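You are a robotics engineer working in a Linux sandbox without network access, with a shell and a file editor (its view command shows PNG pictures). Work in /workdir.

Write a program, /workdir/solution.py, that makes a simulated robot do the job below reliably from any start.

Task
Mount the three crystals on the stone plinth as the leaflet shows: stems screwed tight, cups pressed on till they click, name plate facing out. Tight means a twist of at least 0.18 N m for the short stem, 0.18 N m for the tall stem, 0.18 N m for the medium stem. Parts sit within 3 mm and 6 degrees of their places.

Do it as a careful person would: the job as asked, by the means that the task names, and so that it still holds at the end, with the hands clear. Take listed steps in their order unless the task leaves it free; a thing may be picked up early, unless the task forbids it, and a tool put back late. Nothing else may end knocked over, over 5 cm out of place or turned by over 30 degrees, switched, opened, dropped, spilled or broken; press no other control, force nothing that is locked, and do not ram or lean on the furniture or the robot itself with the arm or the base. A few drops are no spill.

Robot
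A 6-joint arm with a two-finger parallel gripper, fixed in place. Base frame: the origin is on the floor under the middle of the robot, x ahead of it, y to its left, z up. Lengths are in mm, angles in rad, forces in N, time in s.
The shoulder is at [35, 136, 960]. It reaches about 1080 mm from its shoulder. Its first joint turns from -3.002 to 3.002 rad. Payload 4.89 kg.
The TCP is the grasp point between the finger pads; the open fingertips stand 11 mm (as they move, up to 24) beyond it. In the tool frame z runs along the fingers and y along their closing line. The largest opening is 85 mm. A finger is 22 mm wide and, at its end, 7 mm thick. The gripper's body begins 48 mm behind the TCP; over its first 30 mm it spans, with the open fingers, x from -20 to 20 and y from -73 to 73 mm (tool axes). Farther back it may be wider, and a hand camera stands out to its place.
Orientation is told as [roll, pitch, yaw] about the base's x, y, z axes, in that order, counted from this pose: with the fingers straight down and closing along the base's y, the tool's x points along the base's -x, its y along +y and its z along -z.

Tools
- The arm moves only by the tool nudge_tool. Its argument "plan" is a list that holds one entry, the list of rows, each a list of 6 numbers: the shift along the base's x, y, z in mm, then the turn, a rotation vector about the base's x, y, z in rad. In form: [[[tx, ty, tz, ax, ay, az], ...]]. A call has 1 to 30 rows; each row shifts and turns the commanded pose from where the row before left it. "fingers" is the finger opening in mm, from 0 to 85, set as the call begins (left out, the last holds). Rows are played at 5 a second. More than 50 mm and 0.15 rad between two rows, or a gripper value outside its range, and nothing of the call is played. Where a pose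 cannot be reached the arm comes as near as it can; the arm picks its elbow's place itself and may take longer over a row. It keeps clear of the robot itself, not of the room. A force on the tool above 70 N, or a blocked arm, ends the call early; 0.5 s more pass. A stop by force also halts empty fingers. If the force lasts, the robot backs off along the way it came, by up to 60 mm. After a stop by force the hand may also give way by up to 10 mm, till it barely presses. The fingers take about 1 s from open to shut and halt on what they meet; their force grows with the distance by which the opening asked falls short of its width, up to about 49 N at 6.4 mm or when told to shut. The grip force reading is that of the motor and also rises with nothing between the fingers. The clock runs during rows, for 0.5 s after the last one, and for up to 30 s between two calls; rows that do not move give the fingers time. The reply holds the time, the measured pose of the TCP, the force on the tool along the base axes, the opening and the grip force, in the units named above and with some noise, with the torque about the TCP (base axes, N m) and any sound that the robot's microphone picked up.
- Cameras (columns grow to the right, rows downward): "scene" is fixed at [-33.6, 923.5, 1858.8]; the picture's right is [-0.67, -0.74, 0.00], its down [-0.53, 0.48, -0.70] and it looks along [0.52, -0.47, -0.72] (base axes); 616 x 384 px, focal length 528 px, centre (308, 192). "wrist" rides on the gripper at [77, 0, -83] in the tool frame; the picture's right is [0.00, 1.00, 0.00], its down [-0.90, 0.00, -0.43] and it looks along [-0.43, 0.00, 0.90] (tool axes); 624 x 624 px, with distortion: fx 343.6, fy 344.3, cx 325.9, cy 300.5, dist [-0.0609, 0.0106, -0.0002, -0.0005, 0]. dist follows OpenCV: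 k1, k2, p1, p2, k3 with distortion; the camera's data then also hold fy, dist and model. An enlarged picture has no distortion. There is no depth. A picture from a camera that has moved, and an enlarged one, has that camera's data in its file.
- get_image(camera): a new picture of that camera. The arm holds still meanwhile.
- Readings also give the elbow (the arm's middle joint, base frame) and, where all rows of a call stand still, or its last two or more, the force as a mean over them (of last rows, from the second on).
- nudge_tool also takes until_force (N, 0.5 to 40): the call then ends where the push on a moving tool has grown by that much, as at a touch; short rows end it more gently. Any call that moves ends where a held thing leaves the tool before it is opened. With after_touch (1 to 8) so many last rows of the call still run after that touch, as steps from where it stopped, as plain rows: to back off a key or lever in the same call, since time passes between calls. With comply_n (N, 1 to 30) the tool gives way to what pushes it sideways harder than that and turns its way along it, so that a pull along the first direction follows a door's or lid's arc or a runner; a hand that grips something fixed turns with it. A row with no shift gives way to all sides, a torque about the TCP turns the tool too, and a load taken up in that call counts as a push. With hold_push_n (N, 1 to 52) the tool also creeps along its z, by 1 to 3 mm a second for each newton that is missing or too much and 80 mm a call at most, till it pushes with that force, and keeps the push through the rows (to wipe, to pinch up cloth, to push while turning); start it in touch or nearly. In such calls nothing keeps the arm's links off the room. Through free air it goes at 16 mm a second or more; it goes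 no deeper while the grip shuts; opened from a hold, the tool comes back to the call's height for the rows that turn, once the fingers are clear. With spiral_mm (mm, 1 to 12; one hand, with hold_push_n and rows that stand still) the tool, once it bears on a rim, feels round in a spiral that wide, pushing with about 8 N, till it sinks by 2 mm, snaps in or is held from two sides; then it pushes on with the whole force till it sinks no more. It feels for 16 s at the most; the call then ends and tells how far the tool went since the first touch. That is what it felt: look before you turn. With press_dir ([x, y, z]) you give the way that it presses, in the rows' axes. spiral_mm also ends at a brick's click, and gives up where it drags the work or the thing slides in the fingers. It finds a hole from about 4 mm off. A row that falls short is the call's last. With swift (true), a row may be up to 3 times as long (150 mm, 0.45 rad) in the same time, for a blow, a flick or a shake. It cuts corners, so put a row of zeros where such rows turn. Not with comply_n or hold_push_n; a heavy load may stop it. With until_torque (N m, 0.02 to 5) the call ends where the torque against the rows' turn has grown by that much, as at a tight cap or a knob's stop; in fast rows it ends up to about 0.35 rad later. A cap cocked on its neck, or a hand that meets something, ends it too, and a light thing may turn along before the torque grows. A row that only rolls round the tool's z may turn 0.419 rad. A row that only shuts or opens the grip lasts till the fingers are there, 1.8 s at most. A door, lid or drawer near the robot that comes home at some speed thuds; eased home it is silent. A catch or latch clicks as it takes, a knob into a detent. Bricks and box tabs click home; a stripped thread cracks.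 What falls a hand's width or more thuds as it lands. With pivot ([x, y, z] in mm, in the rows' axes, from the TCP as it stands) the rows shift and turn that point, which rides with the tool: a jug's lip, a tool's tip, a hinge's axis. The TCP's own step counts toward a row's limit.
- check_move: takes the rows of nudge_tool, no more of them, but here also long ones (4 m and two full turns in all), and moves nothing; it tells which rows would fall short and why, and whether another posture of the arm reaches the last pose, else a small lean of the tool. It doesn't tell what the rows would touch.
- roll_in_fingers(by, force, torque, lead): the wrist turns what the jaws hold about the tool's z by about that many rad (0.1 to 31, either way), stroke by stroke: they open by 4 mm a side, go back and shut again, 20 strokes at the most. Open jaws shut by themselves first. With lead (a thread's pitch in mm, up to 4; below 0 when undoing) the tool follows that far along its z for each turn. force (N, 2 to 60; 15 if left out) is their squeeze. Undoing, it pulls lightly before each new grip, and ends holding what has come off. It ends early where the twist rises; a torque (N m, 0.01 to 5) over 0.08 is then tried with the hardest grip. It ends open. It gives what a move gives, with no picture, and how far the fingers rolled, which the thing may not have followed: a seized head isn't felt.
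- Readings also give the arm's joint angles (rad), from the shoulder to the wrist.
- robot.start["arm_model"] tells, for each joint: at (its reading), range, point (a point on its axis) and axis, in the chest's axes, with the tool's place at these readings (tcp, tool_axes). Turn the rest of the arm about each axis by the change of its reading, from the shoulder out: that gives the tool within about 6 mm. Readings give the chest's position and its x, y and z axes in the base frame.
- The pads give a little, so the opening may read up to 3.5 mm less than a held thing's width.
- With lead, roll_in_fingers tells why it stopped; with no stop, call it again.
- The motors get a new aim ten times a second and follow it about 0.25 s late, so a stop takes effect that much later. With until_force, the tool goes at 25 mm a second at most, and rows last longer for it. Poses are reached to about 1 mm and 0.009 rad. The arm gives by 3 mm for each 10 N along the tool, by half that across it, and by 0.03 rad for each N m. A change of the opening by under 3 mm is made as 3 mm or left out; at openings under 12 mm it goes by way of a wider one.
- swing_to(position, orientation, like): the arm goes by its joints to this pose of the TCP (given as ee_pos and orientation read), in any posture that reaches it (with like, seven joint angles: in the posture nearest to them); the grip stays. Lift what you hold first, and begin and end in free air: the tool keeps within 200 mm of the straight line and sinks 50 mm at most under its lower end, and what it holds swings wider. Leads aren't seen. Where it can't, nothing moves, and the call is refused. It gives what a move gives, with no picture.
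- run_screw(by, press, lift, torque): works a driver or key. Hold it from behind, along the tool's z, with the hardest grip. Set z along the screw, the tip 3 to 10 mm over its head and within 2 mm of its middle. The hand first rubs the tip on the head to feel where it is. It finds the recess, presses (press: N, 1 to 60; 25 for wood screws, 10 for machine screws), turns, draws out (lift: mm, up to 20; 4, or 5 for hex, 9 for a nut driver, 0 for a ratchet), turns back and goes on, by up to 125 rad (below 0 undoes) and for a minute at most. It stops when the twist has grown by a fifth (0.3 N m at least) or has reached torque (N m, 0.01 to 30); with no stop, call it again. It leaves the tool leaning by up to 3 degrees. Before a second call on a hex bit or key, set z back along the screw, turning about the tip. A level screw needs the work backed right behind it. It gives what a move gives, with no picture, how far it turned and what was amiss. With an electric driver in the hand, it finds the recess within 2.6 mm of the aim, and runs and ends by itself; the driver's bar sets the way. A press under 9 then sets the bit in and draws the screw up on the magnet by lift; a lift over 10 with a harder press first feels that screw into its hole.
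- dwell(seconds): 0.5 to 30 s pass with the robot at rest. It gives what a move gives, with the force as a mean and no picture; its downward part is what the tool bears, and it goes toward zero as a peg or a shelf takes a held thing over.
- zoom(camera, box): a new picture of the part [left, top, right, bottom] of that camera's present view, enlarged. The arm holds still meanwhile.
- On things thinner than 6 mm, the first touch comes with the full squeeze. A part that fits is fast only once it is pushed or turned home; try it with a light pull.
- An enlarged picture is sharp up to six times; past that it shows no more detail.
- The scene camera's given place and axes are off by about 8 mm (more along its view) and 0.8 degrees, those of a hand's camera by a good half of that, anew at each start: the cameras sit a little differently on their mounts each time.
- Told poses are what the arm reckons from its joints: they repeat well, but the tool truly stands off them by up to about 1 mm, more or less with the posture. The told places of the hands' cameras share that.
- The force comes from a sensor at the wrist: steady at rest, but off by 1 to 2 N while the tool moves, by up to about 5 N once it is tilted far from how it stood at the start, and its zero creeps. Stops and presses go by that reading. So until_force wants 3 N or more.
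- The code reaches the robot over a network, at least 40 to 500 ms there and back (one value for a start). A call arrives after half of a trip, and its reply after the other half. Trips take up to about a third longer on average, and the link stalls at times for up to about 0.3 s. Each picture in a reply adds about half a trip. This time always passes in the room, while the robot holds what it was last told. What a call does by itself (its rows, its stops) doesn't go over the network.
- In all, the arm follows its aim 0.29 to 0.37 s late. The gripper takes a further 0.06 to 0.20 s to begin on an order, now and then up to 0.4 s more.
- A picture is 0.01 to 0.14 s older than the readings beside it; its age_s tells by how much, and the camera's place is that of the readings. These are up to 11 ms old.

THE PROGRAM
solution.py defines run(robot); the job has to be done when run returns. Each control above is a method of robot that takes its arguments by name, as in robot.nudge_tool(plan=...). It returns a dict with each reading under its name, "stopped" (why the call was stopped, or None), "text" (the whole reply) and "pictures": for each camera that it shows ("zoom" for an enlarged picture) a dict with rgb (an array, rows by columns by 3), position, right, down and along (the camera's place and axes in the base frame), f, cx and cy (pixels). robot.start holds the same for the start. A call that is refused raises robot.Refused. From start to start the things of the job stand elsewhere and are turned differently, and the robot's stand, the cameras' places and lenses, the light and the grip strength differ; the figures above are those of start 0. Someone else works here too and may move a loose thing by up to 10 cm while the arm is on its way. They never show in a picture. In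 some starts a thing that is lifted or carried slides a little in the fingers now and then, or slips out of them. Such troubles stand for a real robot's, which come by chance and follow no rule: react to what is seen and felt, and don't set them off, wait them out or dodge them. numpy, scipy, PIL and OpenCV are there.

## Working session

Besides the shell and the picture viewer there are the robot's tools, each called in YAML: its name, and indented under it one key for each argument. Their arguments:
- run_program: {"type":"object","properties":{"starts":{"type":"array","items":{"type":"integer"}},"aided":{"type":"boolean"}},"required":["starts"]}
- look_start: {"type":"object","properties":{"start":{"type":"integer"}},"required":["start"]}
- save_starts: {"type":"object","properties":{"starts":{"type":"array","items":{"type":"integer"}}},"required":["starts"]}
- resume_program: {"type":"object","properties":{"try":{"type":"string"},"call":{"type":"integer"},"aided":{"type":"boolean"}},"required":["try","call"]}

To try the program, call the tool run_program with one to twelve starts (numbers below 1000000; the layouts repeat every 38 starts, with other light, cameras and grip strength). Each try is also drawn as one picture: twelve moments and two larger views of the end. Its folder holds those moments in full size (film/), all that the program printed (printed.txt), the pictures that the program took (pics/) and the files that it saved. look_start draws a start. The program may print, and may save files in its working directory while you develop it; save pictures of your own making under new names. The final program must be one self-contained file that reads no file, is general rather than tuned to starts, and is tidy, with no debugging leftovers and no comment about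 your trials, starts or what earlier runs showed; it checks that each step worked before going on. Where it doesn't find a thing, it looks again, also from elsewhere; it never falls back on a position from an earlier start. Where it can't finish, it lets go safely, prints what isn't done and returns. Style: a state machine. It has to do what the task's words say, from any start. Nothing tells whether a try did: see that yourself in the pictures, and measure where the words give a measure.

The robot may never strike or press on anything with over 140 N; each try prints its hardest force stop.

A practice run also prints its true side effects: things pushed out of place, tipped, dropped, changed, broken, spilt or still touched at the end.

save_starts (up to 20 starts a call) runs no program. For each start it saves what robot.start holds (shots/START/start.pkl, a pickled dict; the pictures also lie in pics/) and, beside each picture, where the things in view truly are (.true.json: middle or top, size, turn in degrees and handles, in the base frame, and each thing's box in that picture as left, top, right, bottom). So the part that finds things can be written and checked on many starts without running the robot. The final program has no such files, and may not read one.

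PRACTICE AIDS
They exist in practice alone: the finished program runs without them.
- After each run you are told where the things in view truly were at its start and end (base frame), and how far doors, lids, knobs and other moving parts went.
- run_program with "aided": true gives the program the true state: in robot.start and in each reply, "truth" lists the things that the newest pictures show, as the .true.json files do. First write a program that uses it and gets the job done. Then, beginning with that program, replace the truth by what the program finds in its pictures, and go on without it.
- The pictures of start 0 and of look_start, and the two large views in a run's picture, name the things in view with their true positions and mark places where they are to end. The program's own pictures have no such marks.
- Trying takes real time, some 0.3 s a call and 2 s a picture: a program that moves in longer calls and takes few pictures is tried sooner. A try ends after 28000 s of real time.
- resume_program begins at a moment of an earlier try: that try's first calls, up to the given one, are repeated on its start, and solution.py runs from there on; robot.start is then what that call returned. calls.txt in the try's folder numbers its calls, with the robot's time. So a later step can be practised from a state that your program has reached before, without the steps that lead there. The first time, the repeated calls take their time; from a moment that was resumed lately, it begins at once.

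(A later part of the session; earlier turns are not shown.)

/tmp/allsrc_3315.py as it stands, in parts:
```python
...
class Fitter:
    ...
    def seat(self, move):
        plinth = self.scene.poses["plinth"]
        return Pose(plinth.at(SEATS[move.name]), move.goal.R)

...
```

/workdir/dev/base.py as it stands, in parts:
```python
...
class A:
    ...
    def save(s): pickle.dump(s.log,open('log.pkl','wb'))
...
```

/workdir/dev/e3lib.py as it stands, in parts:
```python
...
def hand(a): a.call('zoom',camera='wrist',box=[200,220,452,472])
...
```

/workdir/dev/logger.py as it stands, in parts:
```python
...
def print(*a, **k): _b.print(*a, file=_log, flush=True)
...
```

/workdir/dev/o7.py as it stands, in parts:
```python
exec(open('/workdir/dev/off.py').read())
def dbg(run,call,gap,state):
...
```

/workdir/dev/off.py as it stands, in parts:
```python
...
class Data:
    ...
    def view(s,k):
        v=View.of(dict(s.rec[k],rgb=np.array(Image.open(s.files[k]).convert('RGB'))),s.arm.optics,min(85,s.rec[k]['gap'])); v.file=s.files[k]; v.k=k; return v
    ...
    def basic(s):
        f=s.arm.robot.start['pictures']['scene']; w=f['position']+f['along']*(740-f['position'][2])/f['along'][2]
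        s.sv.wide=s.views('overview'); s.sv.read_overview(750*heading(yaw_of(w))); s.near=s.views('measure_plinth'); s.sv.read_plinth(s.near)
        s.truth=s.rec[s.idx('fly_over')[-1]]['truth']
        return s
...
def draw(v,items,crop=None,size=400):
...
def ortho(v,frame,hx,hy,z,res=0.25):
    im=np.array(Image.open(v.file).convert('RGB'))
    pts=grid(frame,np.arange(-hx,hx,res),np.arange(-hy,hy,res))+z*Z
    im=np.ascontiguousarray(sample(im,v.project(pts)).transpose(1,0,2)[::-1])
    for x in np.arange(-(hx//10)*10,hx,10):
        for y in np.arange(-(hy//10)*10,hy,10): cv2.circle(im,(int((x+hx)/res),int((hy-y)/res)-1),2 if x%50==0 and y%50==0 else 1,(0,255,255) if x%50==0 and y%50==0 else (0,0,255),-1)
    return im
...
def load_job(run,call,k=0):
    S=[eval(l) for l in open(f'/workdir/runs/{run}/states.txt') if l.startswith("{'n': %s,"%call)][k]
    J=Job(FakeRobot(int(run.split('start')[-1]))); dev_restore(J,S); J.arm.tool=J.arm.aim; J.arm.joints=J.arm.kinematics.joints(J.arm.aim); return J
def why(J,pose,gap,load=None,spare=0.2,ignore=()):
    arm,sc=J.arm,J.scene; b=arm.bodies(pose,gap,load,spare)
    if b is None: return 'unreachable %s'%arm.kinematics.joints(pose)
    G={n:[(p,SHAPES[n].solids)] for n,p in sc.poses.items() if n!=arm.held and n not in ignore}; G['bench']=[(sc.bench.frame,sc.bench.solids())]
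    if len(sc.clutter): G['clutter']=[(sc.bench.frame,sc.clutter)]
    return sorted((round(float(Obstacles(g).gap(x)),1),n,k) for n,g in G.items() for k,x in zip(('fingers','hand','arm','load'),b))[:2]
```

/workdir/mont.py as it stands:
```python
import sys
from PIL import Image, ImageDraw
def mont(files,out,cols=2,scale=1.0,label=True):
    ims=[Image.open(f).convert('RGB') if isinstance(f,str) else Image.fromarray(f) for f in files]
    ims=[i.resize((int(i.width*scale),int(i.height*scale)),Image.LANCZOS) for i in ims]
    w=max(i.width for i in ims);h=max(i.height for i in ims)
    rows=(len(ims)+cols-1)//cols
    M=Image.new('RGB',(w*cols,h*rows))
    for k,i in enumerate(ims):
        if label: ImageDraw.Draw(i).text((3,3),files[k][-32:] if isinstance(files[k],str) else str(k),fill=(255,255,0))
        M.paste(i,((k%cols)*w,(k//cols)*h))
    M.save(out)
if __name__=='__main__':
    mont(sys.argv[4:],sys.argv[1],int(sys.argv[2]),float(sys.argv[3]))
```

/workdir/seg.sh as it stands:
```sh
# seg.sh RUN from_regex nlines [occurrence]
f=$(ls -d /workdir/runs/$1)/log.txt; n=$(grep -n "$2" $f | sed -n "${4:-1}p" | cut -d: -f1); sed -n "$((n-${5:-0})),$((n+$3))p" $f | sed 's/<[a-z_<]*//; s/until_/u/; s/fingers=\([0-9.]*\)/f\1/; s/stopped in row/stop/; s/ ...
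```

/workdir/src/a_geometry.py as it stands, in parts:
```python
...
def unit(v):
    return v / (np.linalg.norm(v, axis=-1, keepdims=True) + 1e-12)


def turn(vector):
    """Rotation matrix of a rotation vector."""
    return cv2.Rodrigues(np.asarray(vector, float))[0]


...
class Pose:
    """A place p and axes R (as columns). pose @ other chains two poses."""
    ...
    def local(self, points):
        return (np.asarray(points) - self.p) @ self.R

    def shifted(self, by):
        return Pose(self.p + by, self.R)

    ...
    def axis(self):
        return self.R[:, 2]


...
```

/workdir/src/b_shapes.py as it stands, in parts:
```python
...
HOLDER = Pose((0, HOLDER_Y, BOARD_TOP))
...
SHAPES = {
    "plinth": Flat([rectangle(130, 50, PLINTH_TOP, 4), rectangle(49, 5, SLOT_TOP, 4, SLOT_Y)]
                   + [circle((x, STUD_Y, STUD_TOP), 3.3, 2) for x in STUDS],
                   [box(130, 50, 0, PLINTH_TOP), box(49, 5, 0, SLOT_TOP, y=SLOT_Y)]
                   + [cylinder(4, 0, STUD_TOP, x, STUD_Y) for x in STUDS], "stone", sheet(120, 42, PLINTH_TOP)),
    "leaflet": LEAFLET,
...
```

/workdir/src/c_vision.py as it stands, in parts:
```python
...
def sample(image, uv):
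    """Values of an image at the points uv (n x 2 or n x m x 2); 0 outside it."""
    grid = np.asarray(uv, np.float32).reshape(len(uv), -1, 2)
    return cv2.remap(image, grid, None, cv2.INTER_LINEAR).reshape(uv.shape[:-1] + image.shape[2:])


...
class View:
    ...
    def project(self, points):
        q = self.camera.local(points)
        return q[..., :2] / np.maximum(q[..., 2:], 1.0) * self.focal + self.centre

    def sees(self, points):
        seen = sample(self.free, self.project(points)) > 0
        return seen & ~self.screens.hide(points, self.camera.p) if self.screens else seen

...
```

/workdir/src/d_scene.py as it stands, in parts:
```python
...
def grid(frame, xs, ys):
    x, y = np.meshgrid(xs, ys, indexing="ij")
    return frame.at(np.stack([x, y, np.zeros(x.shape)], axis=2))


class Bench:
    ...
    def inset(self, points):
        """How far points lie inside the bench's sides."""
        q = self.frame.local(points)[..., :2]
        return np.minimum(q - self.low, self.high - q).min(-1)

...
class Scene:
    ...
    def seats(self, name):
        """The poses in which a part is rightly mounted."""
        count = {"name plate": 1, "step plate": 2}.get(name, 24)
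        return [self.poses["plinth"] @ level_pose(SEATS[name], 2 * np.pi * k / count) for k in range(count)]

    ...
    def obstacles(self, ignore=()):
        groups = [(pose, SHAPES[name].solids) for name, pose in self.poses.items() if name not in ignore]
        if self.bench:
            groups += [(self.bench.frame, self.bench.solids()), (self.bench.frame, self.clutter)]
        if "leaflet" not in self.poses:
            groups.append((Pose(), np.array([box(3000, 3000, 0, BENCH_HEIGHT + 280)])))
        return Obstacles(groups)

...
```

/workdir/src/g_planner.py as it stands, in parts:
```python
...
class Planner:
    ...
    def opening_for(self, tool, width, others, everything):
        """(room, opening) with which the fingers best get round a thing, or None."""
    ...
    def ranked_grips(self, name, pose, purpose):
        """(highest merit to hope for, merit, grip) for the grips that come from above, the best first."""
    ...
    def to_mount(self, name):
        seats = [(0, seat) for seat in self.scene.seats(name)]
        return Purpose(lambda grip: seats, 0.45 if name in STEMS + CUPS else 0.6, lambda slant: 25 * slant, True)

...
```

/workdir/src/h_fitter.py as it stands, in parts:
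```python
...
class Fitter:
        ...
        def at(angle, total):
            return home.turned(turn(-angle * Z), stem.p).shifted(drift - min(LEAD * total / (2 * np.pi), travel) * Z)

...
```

View /tmp/a.png

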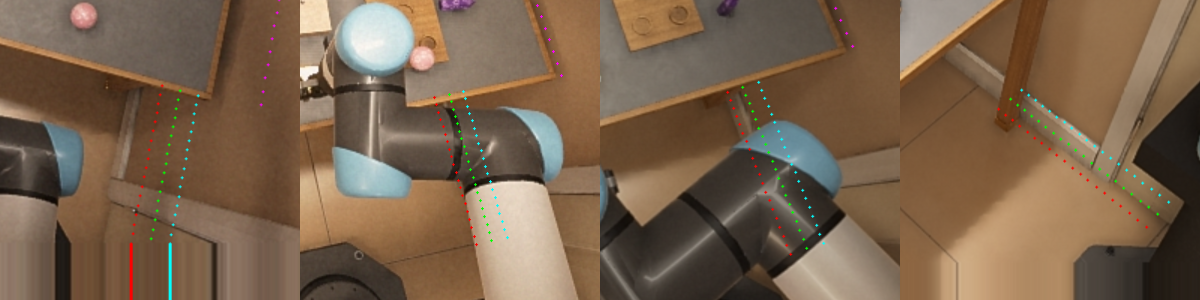

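```bash
cd /workdir && export OMP_NUM_THREADS=1 OPENBLAS_NUM_THREADS=1; cat > dev/o8.py <<'EOF'
exec(open('/workdir/dev/off.py').read())
ims=[]
for d in sorted(glob.glob('runs/021_*'))+['runs/013_start%d'%s for s in (10,11,30,36,37,21)]:
    D=Data(d).basic(); b=D.scene.bench
    pts=grid(b.frame,np.arange(b.high[0]+120,b.high[0]-880,-4.),np.arange(b.low[1]+560,b.low[1]-160,-4.))
    acc=np.zeros(pts.shape); n=np.zeros(pts.shape[:2])
    for v in D.sv.wide: s=v.sees(pts); acc+=sample(v.rgb,v.project(pts))*s[...,None]; n+=s
    im=np.uint8(acc/np.maximum(n,1)[...,None]); im[(np.abs(b.inset(pts))<2)&((np.indices(n.shape).sum(0)%4)<1)]=(0,255,0)
    cv2.putText(im,d[-2:],(2,12),0,0.45,(255,255,0)); ims.append(im); print(d[-2:],(b.high-b.low).round(),end=' ')
Image.fromarray(np.vstack([np.hstack(ims[:7]),np.hstack(ims[7:14])])).save('/tmp/a.png')
EOF
timeout 300 python dev/o8.py
```

```text
t0 [ 694. 1764.] 12 [ 695. 1854.] 13 [ 699. 1880.] 14 [ 692. 1845.] 19 [ 699. 1884.] 20 [ 697. 1804.] 21 [ 696. 1887.] t8 [ 698. 1874.] 10 [ 779. 1884.] 11 [ 699. 1833.] 30 [ 698. 1839.] 36 [ 695. 1797.] 37 [ 694. 1804.] 21 [ 696. 1887.] 
```

View /tmp/a.png

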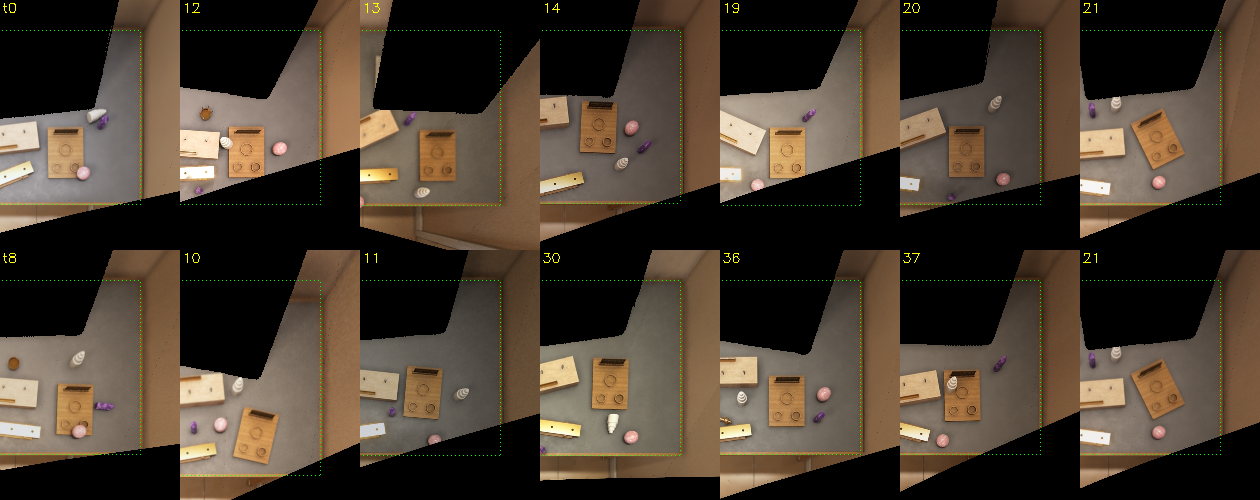

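```bash
cd /workdir && export OMP_NUM_THREADS=1 OPENBLAS_NUM_THREADS=1; for s in 8 12 14 13 20; do echo "-- $s"; grep -B1 "^HOLD sel\|^LAST LOOK sel" runs/021_start$s/log.txt | grep -v "^--" | paste - - | cut -d' ' -f2- | sed 's/selenite tower//; s/<[a-z_<]*//' | cut -c1-140 | head -5; done
cat > /tmp/t.py <<'EOF'
exec(open('/workdir/dev/off.py').read())
import re
ims=[]
for s,n in ((8,3),(12,3),(14,2),(0,2)):
    D=Data('runs/021_start%d'%s); ks=re.findall(r'pic(\d+) .*\n(?:HOLD|LAST LOOK) sel',open(D.d+'/log.txt').read())[:n]
    ims+=[cv2.resize(D.view(int(k)).rgb,(250,250),interpolation=cv2.INTER_AREA) for k in ks]
Image.fromarray(np.vstack([np.hstack(ims[:5]),np.hstack(ims[5:])])).save('/tmp/a.png')
EOF
timeout 100 python /tmp/t.py
```

```text
-- 8
pic153 take	LAST LOOK  0.2 0.73 err[0.5,-0.3,-1.1] tilt 0/0
pic154 picture_hold	HOLD  0.65 [-0.8  0.2  0.7] 0.002 held: err[-0.2,-0.1,-1.1] tilt 0/0 seen: err[0.5,-0.5,-1.7] tilt 0/0
pic155 picture_hold	HOLD  0.07 [0.2 0.1 0. ] 0.005 held: err[-0.4,-0.0,-1.0] tilt 0/0 seen: err[0.4,-0.3,-1.6] tilt 1/0
pic156 picture_hold	HOLD  0.07 [ 0.2  0.1 -0.1] 0.006 held: err[-0.4,-0.2,-1.1] tilt 0/0 seen: err[0.4,-0.5,-1.6] tilt 1/0
pic157 picture_hold	HOLD  0.0 [ 0.1 -0.1  0.1] 0.002 held: err[-0.5,-0.6,-0.6] tilt 0/0 seen: err[0.2,-0.5,-1.3] tilt 0/0
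-- 12
pic240 take	LAST LOOK  0.8 0.0 err[0.2,-0.4,-0.2] tilt 32/32
pic244 take	LAST LOOK  0.7 0.34 err[0.3,-0.4,-0.5] tilt 32/32
pic245 picture_hold	HOLD  0.0 [-1.4  0.1  0.8] 0.011 held: err[-0.3,0.4,-0.3] tilt 32/32 seen: err[0.6,2.1,-1.0] tilt 33/32
pic246 picture_hold	HOLD  0.0 [-0.2 -0.   0.6] -0.003 held: err[0.1,0.8,-0.9] tilt 0/0 seen: err[0.6,3.1,-0.7] tilt 0/0
pic250 take	LAST LOOK  0.3 0.49 err[0.5,0.5,-0.6] tilt 0/0
-- 14
pic164 take	LAST LOOK  0.5 0.26 err[-0.5,0.1,-1.7] tilt 0/0
pic168 take	LAST LOOK  0.7 0.0 err[-0.4,-0.0,-1.6] tilt 0/0
pic172 take	LAST LOOK  0.1 0.75 err[-0.3,-0.1,-1.9] tilt 0/0
pic173 picture_hold	HOLD  0.58 [-0.8 -0.1  0.4] -0.001 held: err[-0.4,-0.2,-1.9] tilt 0/0 seen: err[0.1,-0.9,-2.3] tilt 0/0
pic174 picture_hold	HOLD  0.63 [ 0.4 -0.2 -0.2] 0.001 held: err[-0.1,0.0,-2.4] tilt 0/0 seen: err[0.2,-0.4,-2.6] tilt 0/0
-- 13
pic170 take	LAST LOOK  0.2 0.59 err[-0.1,-0.5,-0.1] tilt 0/0
pic171 picture_hold	HOLD  0.58 [-0.9 -0.1  1.3] 0.0 held: err[0.4,-0.5,-0.1] tilt 0/0 seen: err[0.3,-1.4,-1.3] tilt 0/0
pic172 picture_hold	HOLD  0.58 [ 0.4 -0.2  0.2] 0.006 held: err[0.0,-0.3,-0.3] tilt 0/0 seen: err[0.1,-1.1,-1.7] tilt 1/0
-- 20
pic150 take	LAST LOOK  0.4 0.82 err[0.2,-1.0,-0.4] tilt 0/0
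pic151 picture_hold	HOLD  0.71 [-0.8 -0.2  0.5] -0.001 held: err[0.1,-0.3,-0.4] tilt 0/0 seen: err[0.8,-0.7,-0.8] tilt 0/0
pic152 picture_hold	HOLD  0.61 [0.4 0.2 0.2] 0.001 held: err[0.2,-0.8,0.0] tilt 0/0 seen: err[0.5,-0.9,-0.7] tilt 0/0
```

View /tmp/a.png

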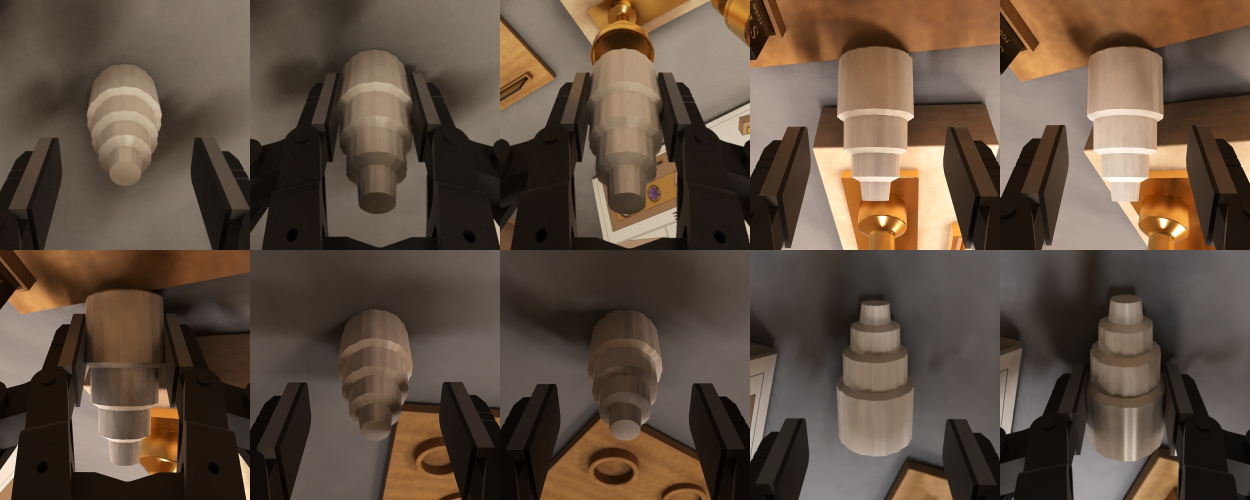

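```bash
cd /workdir && export OMP_NUM_THREADS=1 OPENBLAS_NUM_THREADS=1; grep -h "^INSPECT" runs/021*/log.txt | sed 's/INSPECT //; s/ \[.*//' | awk '{s=$NF; $NF=""; a[$0]=a[$0]" "s} END{for(k in a)print k":"a[k]}' | while IFS=: read k v; do echo "$k: $(echo $v | tr ' ' '\n' | sort -n | head -7 | paste -sd' ')"; done
cat > /tmp/t.py <<'EOF'
exec(open('/workdir/dev/off.py').read())
import re
ims=[]
D=Data('runs/021_start20'); ks=[k for k,r in enumerate(D.rec) if 612<r['n']<=644]; print([(k,D.rec[k]['n'],D.rec[k]['who'][:9]) for k in ks])
ims+=[cv2.resize(D.view(int(k)).rgb,(260,260),interpolation=cv2.INTER_AREA) for k in ks[-10:]]
Image.fromarray(np.vstack([np.hstack(ims[:5]),np.hstack(ims[5:])])).save('/tmp/a.png')
EOF
timeout 100 python /tmp/t.py
```

```text
claw cup : 0.66 0.69 0.76 0.76 0.77 0.77 0.77
tall stem : 0.59 0.62 0.67 0.68 0.68 0.68 0.71
step plate : 0.64 0.64 0.7 0.71 0.72 0.73 0.78
plinth : 0.02 0.74
selenite tower : 0.57 0.59 0.61 0.66 0.7 0.73 0.73
wide cup : 0.76 0.77 0.82 0.82 0.83 0.85 0.85
medium stem : 0.64 0.68 0.69 0.73 0.75 0.75 0.77
short stem : 0.0 0.64 0.65 0.69 0.71 0.74 0.74
name plate : 0.1 0.11 0.12 0.14 0.16 0.3 0.83
amethyst point : 0.73 0.76 0.78 0.82 0.82 0.82 0.82
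rose quartz ball : 0.61 0.62 0.82 0.85 0.87 0.91 0.92
deep cup : 0.71 0.79 0.82 0.83 0.83 0.86 0.86
[(154, 613, 'look_roun'), (155, 615, 'look_roun'), (156, 617, 'look_roun'), (157, 619, 'look_roun'), (158, 621, 'look_roun'), (159, 623, 'look_roun'), (160, 625, 'take<gras'), (161, 629, 'picture_h'), (162, 632, 'picture_h'), (163, 633, 'plinth_in'), (164, 640, 'look_roun'), (165, 642, 'look_roun'), (166, 644, 'look_roun')]
```

View /tmp/a.png

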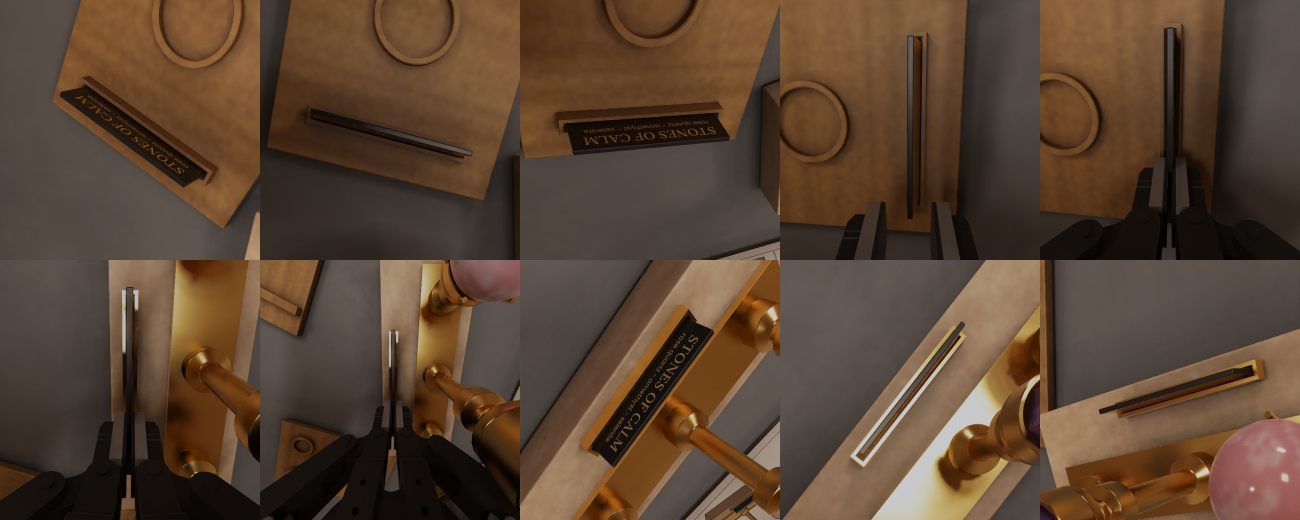

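```bash
cd /workdir && export OMP_NUM_THREADS=1 OPENBLAS_NUM_THREADS=1; grep -h "left the tool" runs/021*/log.txt | cut -d'|' -f1,2 | sed 's/\] .*stopped/]/' | cut -c1-110; grep -h "^HOLD" runs/021_start1[239]/log.txt | grep -v "sel" | awk -F'[][]' '{split($2,a," "); if (a[1]^2+a[2]^2+a[3]^2>6) print}' | cut -c1-150; grep "== decide name\|== decide step" runs/021_start1[349]/log.txt | awk -F: '!s[$1 substr($2,1,14)]++ || $1~/19/' | head -7; grep -A9 "left the fingers" runs/021_start19/log.txt | head -1;  grep "^INSPECT\|^PARTS\|^FLAT step" runs/021_start19/log.txt | head -7 | cut -c1-150
cat > /tmp/t.py <<'EOF'
exec(open('/workdir/dev/off.py').read())
J=load_job('021_start20',637); D=Data('runs/021_start20'); D.arm.optics=J.arm.optics; sc=J.scene
face=Pose((0,-1.5,0),turn(np.pi/2*X))
ims=[]
for k,p in ((159,sc.poses['crystal board']@HOLDER),(164,sc.poses['name plate'])):
    v=D.view(k); im=sample(v.rgb,v.project(grid(p@face,np.arange(-50,50,0.2),np.arange(35,-5,-0.2)))).transpose(1,0,2); im=np.uint8(np.clip(im*2.,0,255)); im[::25,::25]=(0,255,0); ims.append(im)
o=[ortho(D.view(k),sc.poses['crystal board']@HOLDER,62.5,12.5,8) for k in (158,160)]
Image.fromarray(np.vstack([np.hstack(ims),np.uint8(np.clip(np.hstack(o)*1.7,0,255))])).save('/tmp/a.png')
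EOF
timeout 100 python /tmp/t.py
```

```text
#90 t181 travel<carry 30 | [803.8,330.5,792.7] in row 15: the held thing left the tool
#273 t591 travel<carry 30 | [624.4,273.2,899.0] in row 12: the held thing left the tool
#599 t1332 lift<grasp 5 until_force=16.0| [507.2,563.7,802.1] in row 5: the held thing left the tool
#890 t1857 travel<put_back<give_up 13 | [813.0,93.3,795.6] in row 13: the held thing left the tool
#111 t188 lift<grasp 5 until_force=16.0| [555.5,-682.5,807.3] in row 5: the held thing left the tool
#77 t153 travel<look_round<remeasure_plinth 15 | [743.9,204.3,1066.8] in row 8: the held thing left the tool
HOLD tall stem 0.82 [-1.7  0.2  3.3] 0.009 held: err[0.1,0.5,0.4] tilt 92/91 seen: err[-0.7,0.5,-3.6] tilt 92/91
HOLD claw cup 0.64 [-3.8 -0.5  2.7] -0.059 held: err[0.8,1.4,-0.9] tilt 0/5 seen: err[3.3,-1.0,-3.4] tilt 0/5
HOLD amethyst point 0.65 [ 0.5 -0.7 15.3] -0.025 held: err[-1.0,0.7,15.8] tilt 0/1 seen: err[-1.3,-0.1,0.5] tilt 2/1
HOLD name plate 0.83 [ 4.6 -0.1 -9.3] 0.148 held: err[0.2,-0.7,-0.2] tilt 0/0 yaw-0.5 seen: err[-0.6,-1.5,9.4] tilt 8/0 yaw-0.5
runs/021_start13/log.txt:== decide step plate (call 56, cpu 160, real 451)
runs/021_start13/log.txt:== decide name plate (call 662, cpu 198, real 1512)
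runs/021_start14/log.txt:== decide step plate (call 56, cpu 74, real 352)
runs/021_start14/log.txt:== decide name plate (call 730, cpu 113, real 1582)
runs/021_start19/log.txt:== decide step plate (call 56, cpu 73, real 357)
runs/021_start19/log.txt:== decide step plate (call 119, cpu 90, real 471)
runs/021_start19/log.txt:== decide step plate (call 161, cpu 101, real 527)
Setback: the step plate left the fingers.
FLAT step plate [0.82, 0.81, 0.53, 0.5, 0.49, 0.45, 0.39, 0.32]
PARTS {'shor': 0.53, 'tall': 0.56, 'medi': 0.51, 'claw': 0.51, 'deep': 0.71, 'wide': 0.7, 'rose': 0.83, 'amet': 0.62, 'sele': 0.64}
INSPECT step plate 0.79 [0.  0.1 0.5] err[0.4,0.9,0.8] tilt 0/0 yaw+179.6
INSPECT plinth 0.02 [1.  0.2 4.8] err[0.4,0.9,5.1] tilt 2/0 yaw+0.1
FLAT step plate [0.27, 0.23, 0.2, 0.12, 0.12, 0.12, 0.11, 0.1]
PARTS {'step': 0.8}
INSPECT step plate 0.83 [-0.1 -0.1 -0.4] err[-0.1,0.8,0.5] tilt 0/180 yaw+179.7
```

View /tmp/a.png

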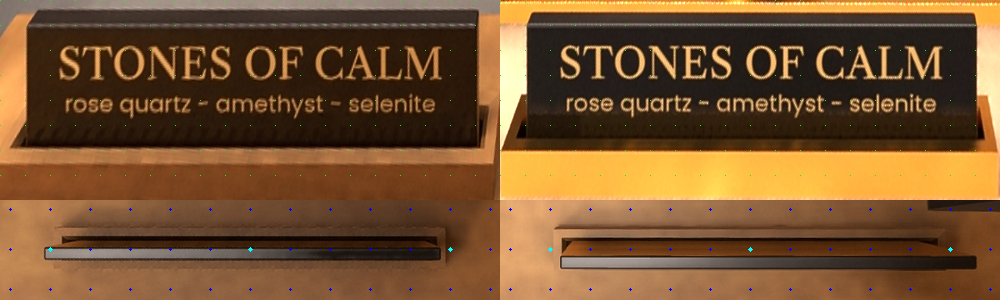

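```bash
cd /workdir && export OMP_NUM_THREADS=1 OPENBLAS_NUM_THREADS=1; grep "^INSPECT name" runs/021_start1[34]/log.txt | cut -c6-120 | head -5; grep "^INSPECT name" runs/021_start14/log.txt | head -2; grep -B3 -A1 "^PLINTH" runs/021_start19/log.txt | cut -c1-150;  grep -h -m1 "^PLINTH" runs/021_start*/log.txt | cut -c1-17 | paste -sd' '
cat > /tmp/t.py <<'EOF'
exec(open('/workdir/dev/off.py').read())
for run,call in (('021_start13',662),('021_start14',730),('021_start20',623)):
    J=load_job(run,call); sc=J.scene; sc.poses['name plate']=sc.poses['crystal board']@HOLDER; seat=sc.seats('name plate')[0]
    print(run); P=J.planner; pur=P.to_mount('name plate'); n=0; R=[]
    for hope,merit,g in P.ranked_grips('name plate',sc.poses['name plate'],pur):
        a=P.opening_for(sc.poses['name plate']@g.hand,3,sc.obstacles(('name plate',)),sc.obstacles()); w=why(J,(seat@g.hand).shifted(3.5*Z),13,spare=0.6,ignore=('name plate',))
        if not isinstance(w,str): R.append((w[0],g.hand.at(24.4*Z).round().tolist(),g.hand.axis.round(2).tolist(),g.hand.R[0,0].round(1),a and round(a[0],1)))
    for r in sorted(R,key=lambda r:-r[0][0])[:3]+sorted([r for r in R if r[1][0]==0],key=lambda r:-r[0][0])[:3]: print('  ',*r)
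EOF
timeout 200 python /tmp/t.py
```

```text
021_start13/log.txt:INSPECT name plate 0.86 [-3.9  4.   0.7] err[-1.7,1.4,0.3] tilt 11/0 yaw+0.6
021_start13/log.txt:INSPECT name plate 0.84 [-0.2  0.2  0.3] err[-1.9,1.5,0.6] tilt 11/0 yaw+0.8
021_start13/log.txt:INSPECT name plate 0.88 [ 4.1 -4.1 -1. ] err[0.2,-0.6,-0.2] tilt 0/0 yaw+0.6
021_start14/log.txt:INSPECT name plate 0.95 [-2.3 -0.2  0.6] err[-1.7,0.3,-1.6] tilt 5/0 yaw+0.4
021_start14/log.txt:INSPECT name plate 0.95 [-0.   0.1 -0.1] err[-1.6,0.4,-1.7] tilt 5/0 yaw+0.4
INSPECT name plate 0.95 [-2.3 -0.2  0.6] err[-1.7,0.3,-1.6] tilt 5/0 yaw+0.4
INSPECT name plate 0.95 [-0.   0.1 -0.1] err[-1.6,0.4,-1.7] tilt 5/0 yaw+0.4
HOLD step plate 0.74 [0.1 0.  0.3] 0.002 held: err[-0.1,0.4,0.2] tilt 0/0 yaw-179.8 seen: err[0.1,0.7,0.2] tilt 0/0 yaw-179.8
== check_plinth step plate (call 65, cpu 73, real 375)
#66 pic36 plinth_in_place<check_plinth
PLINTH 0.13 1.4 err[0.0,1.2,0.3] tilt 0/0 yaw+0.1
#67 t136 travel<look_round<inspect 10 | [755.1,50.9,982.9] [0.454,-0.295,0.590] F[0.0,-0.3,-3.9] M[0.00,0.01,0.04] g44.1/46 
PLINTH 0.86 1.4 e PLINTH 0.72 0.9 e PLINTH 0.74 0.8 e PLINTH 0.85 1.3 e PLINTH 0.13 1.4 e PLINTH 0.86 0.4 e PLINTH 0.84 1.5 e PLINTH 0.88 1.2 e
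021_start13
   (3.8, 'tall stem', 'hand') [-12.0, 0.0, 19.0] [0.26, 0.0, -0.97] -1.0 4
   (3.8, 'tall stem', 'hand') [-12.0, 0.0, 19.0] [0.26, -0.0, -0.97] 1.0 4
   (3.2, 'rose quartz ball', 'hand') [-12.0, 0.0, 15.0] [0.26, 0.0, -0.97] -1.0 4
   (0.3, 'tall stem', 'hand') [0.0, 0.0, 19.0] [0.38, 0.0, -0.92] -0.9 4
   (0.3, 'tall stem', 'hand') [0.0, -0.0, 19.0] [0.38, -0.0, -0.92] 0.9 4
   (-1.7, 'rose quartz ball', 'hand') [0.0, 0.0, 15.0] [0.38, 0.0, -0.92] -0.9 3.7
021_start14
   (3.5, 'rose quartz ball', 'hand') [-12.0, 0.0, 15.0] [0.26, 0.0, -0.97] -1.0 None
   (3.5, 'rose quartz ball', 'hand') [-12.0, 0.0, 15.0] [0.26, -0.0, -0.97] 1.0 4
   (3.3, 'tall stem', 'hand') [-12.0, 0.0, 19.0] [0.26, 0.0, -0.97] -1.0 4
   (-0.1, 'tall stem', 'hand') [0.0, 0.0, 19.0] [0.38, 0.0, -0.92] -0.9 None
   (-0.1, 'tall stem', 'hand') [0.0, -0.0, 19.0] [0.38, -0.0, -0.92] 0.9 4
   (-1.5, 'rose quartz ball', 'hand') [0.0, 0.0, 15.0] [0.38, 0.0, -0.92] -0.9 None
021_start20
   (3.7, 'rose quartz ball', 'hand') [-12.0, 0.0, 15.0] [0.26, 0.0, -0.97] -1.0 None
   (3.7, 'rose quartz ball', 'hand') [-12.0, 0.0, 15.0] [0.26, -0.0, -0.97] 1.0 4
   (3.6, 'tall stem', 'hand') [-12.0, 0.0, 19.0] [0.26, 0.0, -0.97] -1.0 None
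   (0.2, 'tall stem', 'hand') [0.0, 0.0, 19.0] [0.38, 0.0, -0.92] -0.9 None
   (0.2, 'tall stem', 'hand') [0.0, -0.0, 19.0] [0.38, -0.0, -0.92] 0.9 4
   (-1.3, 'rose quartz ball', 'hand') [0.0, 0.0, 15.0] [0.38, 0.0, -0.92] -0.9 None
```

```bash
cd /workdir && export OMP_NUM_THREADS=1 OPENBLAS_NUM_THREADS=1; cat > /tmp/t.py <<'EOF'
exec(open('/workdir/dev/off.py').read())
ims=[]
R=lambda v:cv2.resize(v.rgb,(260,260),interpolation=cv2.INTER_AREA)
for run,call in (('021_start13',662),('021_start20',623),('021_start19',56)):
    J=load_job(run,call); D=Data('runs/'+run); D.arm.optics=J.arm.optics; p=J.scene.poses['crystal board']@HOLDER
    best=[]
    for k,r in enumerate(D.rec):
        if r['n']<=call or run[-1]=='3':
            e=p.local(r['position']); d=unit(p.p-r['position'])@r['along']
            if d>np.cos(np.arctan(300/r['f'])): best.append((unit(e)[1]*np.sqrt(r['f']/np.linalg.norm(e)),k,unit(e)[1]))
    for _,k,u in sorted(best)[::-1]:
        v=D.view(k)
        if v.sees(p.at(SHAPES['name plate'].patch)).all(): ims.append(draw(v,[],(p.at(15*Z),60),260)); print(round(u,2)); break
D=Data('runs/021_start19'); ims+=[R(D.view(36)),R(D.view(37))]
Image.fromarray(np.hstack(ims)).save('/tmp/a.png')
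EOF
timeout 200 python /tmp/t.py
```

```text
-0.0
0.05
0.03
```

View /tmp/a.png

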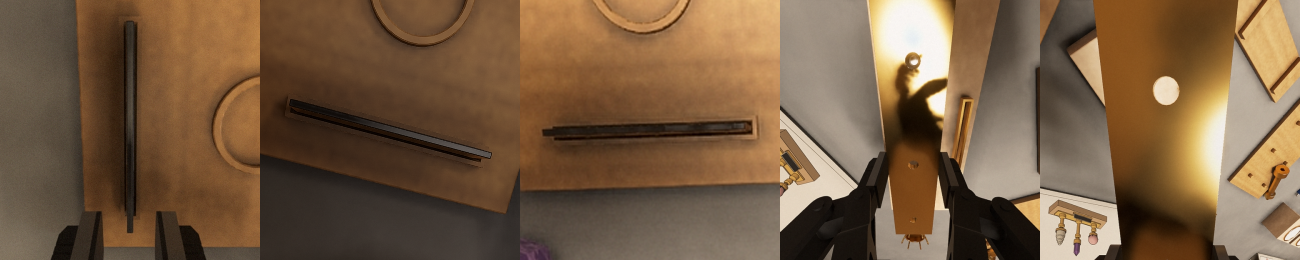

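```bash
cd /workdir && sed -n '/no longer where/,$p' runs/021_start12/log.txt | grep -v " pic\|MISFIT\|look_round\|settle\|JUDGE\|fly_over" | sed 's/until_/u/; s/fingers=\([0-9.]*\)/f\1/; s/stopped in row/stop/; s/ t[0-9]* / /; s/selenite tower/sel/; s/, cpu.*//; s/ M\[[^]]*\]//' | cut -c1-170 | head -70; tail -6 runs/021_start12/log.txt | cut -c1-220
```

```text
Setback: the sel is no longer where it was.
== recover sel (call 800
== locate sel (call 800
INSPECT sel 0.79 [ 0.  -0.  -0.2] err[0.3,-0.4,-0.5] tilt 32/32
== decide sel (call 806
== grasp sel (call 806
MOVE sel False w 38 slant 45 open 48 merit 19.3 [813.  93. 740.] 1.0
#807 travel<take<grasp 13 f48.0| [653.3,1.9,819.8] [-0.231,-0.260,1.187] F[0.5,1.3,0.8] g48.4/0 
LAST LOOK sel 0.7 0.34 err[0.3,-0.4,-0.5] tilt 32/32
#810 take<grasp 10 uforce=9.0| [668.2,8.2,777.9] [-0.231,-0.260,1.187] F[0.3,1.1,0.4] g48.4/0 
#811 fingers<take<grasp 1 f0.0| [668.2,8.2,778.1] [-0.232,-0.260,1.187] F[0.3,0.9,0.3] g37.1/43 
#812 fingers<take<grasp 1 f0.0| [668.2,8.2,778.1] [-0.232,-0.260,1.187] F[0.3,0.9,0.4] g37.1/42 
HOLD sel 0.0 [-1.4  0.1  0.8] 0.011 held: err[-0.3,0.4,-0.3] tilt 32/32 seen: err[0.6,2.1,-1.0] tilt 33/32
#814 lift<grasp 5 uforce=16.0| [668.0,8.4,801.6] [-0.232,-0.260,1.187] F[-0.2,0.1,-1.5] g37.1/43 
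== carry sel (call 814
#815 travel<carry 17 | [811.2,86.8,792.5] [-0.003,-0.789,1.311] F[0.7,0.9,1.1] g37.1/43 
HOLD sel 0.0 [-0.2 -0.   0.6] -0.003 held: err[0.1,0.8,-0.9] tilt 0/0 seen: err[0.6,3.1,-0.7] tilt 0/0
== set_down sel (call 816
#817 hover<set_down 4 | [811.2,86.6,780.5] [-0.003,-0.789,1.311] F[-0.4,0.7,1.1] g37.1/43 
#818 lower<set_down 14 uforce=4.0| [811.6,87.0,769.8] [-0.003,-0.789,1.311] F[0.5,0.4,2.1] g37.1/42 stop 11: touch
LOWERED sel 3.6
#819 fingers<let_go<set_down 1 f50.1| [811.6,87.0,769.8] [-0.003,-0.789,1.311] F[0.3,0.1,1.9] g50.3/0 
#820 let_go<set_down 6 | [802.9,55.8,801.5] [-0.003,-0.789,1.311] F[0.5,1.6,1.8] g50.3/0 
== locate sel (call 820
INSPECT sel 0.79 [-0.  -0.4  0. ] err[0.5,0.5,-0.6] tilt 0/0
== decide sel (call 826
== grasp sel (call 826
MOVE sel True w 38 slant 0 open 54 merit 23.0 [677.  88. 863.] 1.0
#827 travel<take<grasp 8 f54.0| [812.9,93.1,817.8] [0.005,-0.004,0.394] F[0.0,1.8,0.1] g54.2/0 
LAST LOOK sel 0.3 0.49 err[0.5,0.5,-0.6] tilt 0/0
#830 take<grasp 10 uforce=9.0| [812.9,93.4,771.6] [0.003,-0.002,0.394] F[-0.3,0.8,0.0] g54.2/0 
#831 fingers<take<grasp 1 f0.0| [812.9,93.4,771.7] [0.003,-0.004,0.394] F[-0.2,0.7,0.2] g37.4/42 
#832 fingers<take<grasp 1 f0.0| [812.9,93.4,771.7] [0.003,-0.004,0.394] F[-0.3,0.7,0.2] g37.4/42 
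HOLD sel 0.26 [-1.2 -0.1  1. ] 0.002 held: err[0.5,0.6,-0.6] tilt 0/0 seen: err[1.7,1.0,-1.6] tilt 0/0
#834 lift<grasp 5 uforce=16.0| [813.4,93.4,795.9] [0.003,-0.004,0.394] F[-0.1,0.7,-0.6] g37.4/42 
== carry sel (call 834
#835 travel<carry 14 | [676.4,87.6,923.6] [0.000,-0.002,0.457] F[0.2,1.7,-1.0] g37.4/43 
HOLD sel 0.0 [ 0.3  0.4 -0.2] -0.001 held: err[-0.1,-0.1,-0.7] tilt 0/0 seen: err[0.7,0.5,-1.5] tilt 0/0
Setback: the sel has shifted in the fingers.
== recover sel (call 836
== carry sel (call 836
#837 travel<carry 3 | [676.5,87.6,923.6] [0.001,-0.002,0.457] F[-0.1,1.2,-0.7] g37.4/43 
HOLD sel 0.0 [ 0.4  0.3 -0.2] -0.0 held: err[0.0,-0.1,-0.7] tilt 0/0 seen: err[0.7,0.5,-1.5] tilt 0/0
Setback: the sel has shifted in the fingers.
== recover sel (call 838
== carry sel (call 838
#839 travel<carry 13 | [812.2,92.9,793.0] [-0.004,-0.007,0.789] F[-0.2,0.9,-0.5] g37.4/42 
HOLD sel 0.0 [-0.1  0.4 -0.2] -0.002 held: err[0.6,0.3,-0.3] tilt 0/0 seen: err[1.4,1.5,-1.1] tilt 0/0
Setback: the sel has shifted in the fingers.
== recover sel (call 840
== carry sel (call 840
#841 travel<carry 3 | [812.2,92.9,793.1] [-0.004,-0.007,0.789] F[-0.4,1.2,-0.8] g37.4/42 
HOLD sel 0.0 [-0.1  0.4 -0.2] -0.002 held: err[0.6,0.3,-0.2] tilt 0/0 seen: err[1.4,1.5,-1.0] tilt 0/0
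Setback: the sel has shifted in the fingers.
== recover sel (call 842
== carry sel (call 842
#843 travel<carry 3 | [812.2,92.9,793.1] [-0.004,-0.007,0.789] F[0.1,1.0,-0.8] g37.4/42 
HOLD sel 0.0 [-0.1  0.4 -0.2] -0.002 held: err[0.6,0.3,-0.2] tilt 0/0 seen: err[1.3,1.5,-1.0] tilt 0/0
Setback: the sel has shifted in the fingers.
== recover sel (call 844
== put_back sel (call 844
#845 travel<put_back 6 | [813.1,92.9,792.7] [-0.002,-0.007,0.396] F[-1.1,0.6,-1.4] g37.4/43 
#846 lower<put_back 19 uforce=4.0| [813.1,93.2,771.7] [-0.002,-0.007,0.396] F[-0.2,1.3,0.3] g37.4/42 stop 18: touch
LOWERED sel 0.0
#847 fingers<let_go<put_back 1 f43.4| [813.1,93.2,771.8] [-0.002,-0.007,0.396] F[0.1,1.4,0.5] g43.7/0 
#848 let_go<put_back 5 | [812.4,93.1,816.7] [-0.002,-0.007,0.396] F[-0.2,1.0,0.1] g43.7/0 
Setback: the sel had to be put back.
== recover sel (call 848
#849 back_off<recover 6 uforce=20.0| [812.2,93.4,841.9] [-0.002,-0.007,0.396] F[-0.2,1.5,0.2] g43.7/0 
== locate sel (call 849
Setback: the selenite tower has shifted in the fingers.
== give_up selenite tower (call 889, cpu 215, real 1941)
#890 t1857 travel<put_back<give_up 13 | [813.0,93.3,795.6] [0.003,-0.002,-0.260] F[-0.2,1.2,1.1] M[-0.14,-0.04,-0.01] g30.4/44 stopped in row 13: the held thing left the tool
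== withdraw selenite tower (call 890, cpu 215, real 1944)
#891 t1863 travel<withdraw 23 | [257.2,398.9,1051.9] [0.003,0.003,0.000] F[-0.4,1.4,-0.8] M[-0.16,-0.05,-0.02] g30.4/44 
Not done: selenite tower, name plate.
```

```bash
cd /workdir && ls && wc src/*
```

```text
build.py
dev
lg.sh
mont.py
pics
runs
scenes
seg.sh
shots
sm.sh
solution.py
src
start0
tr.py
   171    805   6060 src/a_geometry.py
   330   2254  15883 src/b_shapes.py
   324   1974  16543 src/c_vision.py
   213   1167  10184 src/d_scene.py
   188   1104   9660 src/e_arm.py
   355   2357  20238 src/f_survey.py
   251   1876  14461 src/g_planner.py
   241   1444  12105 src/h_fitter.py
   219    932   9753 src/i_job.py
  2292  13913 114887 total
```

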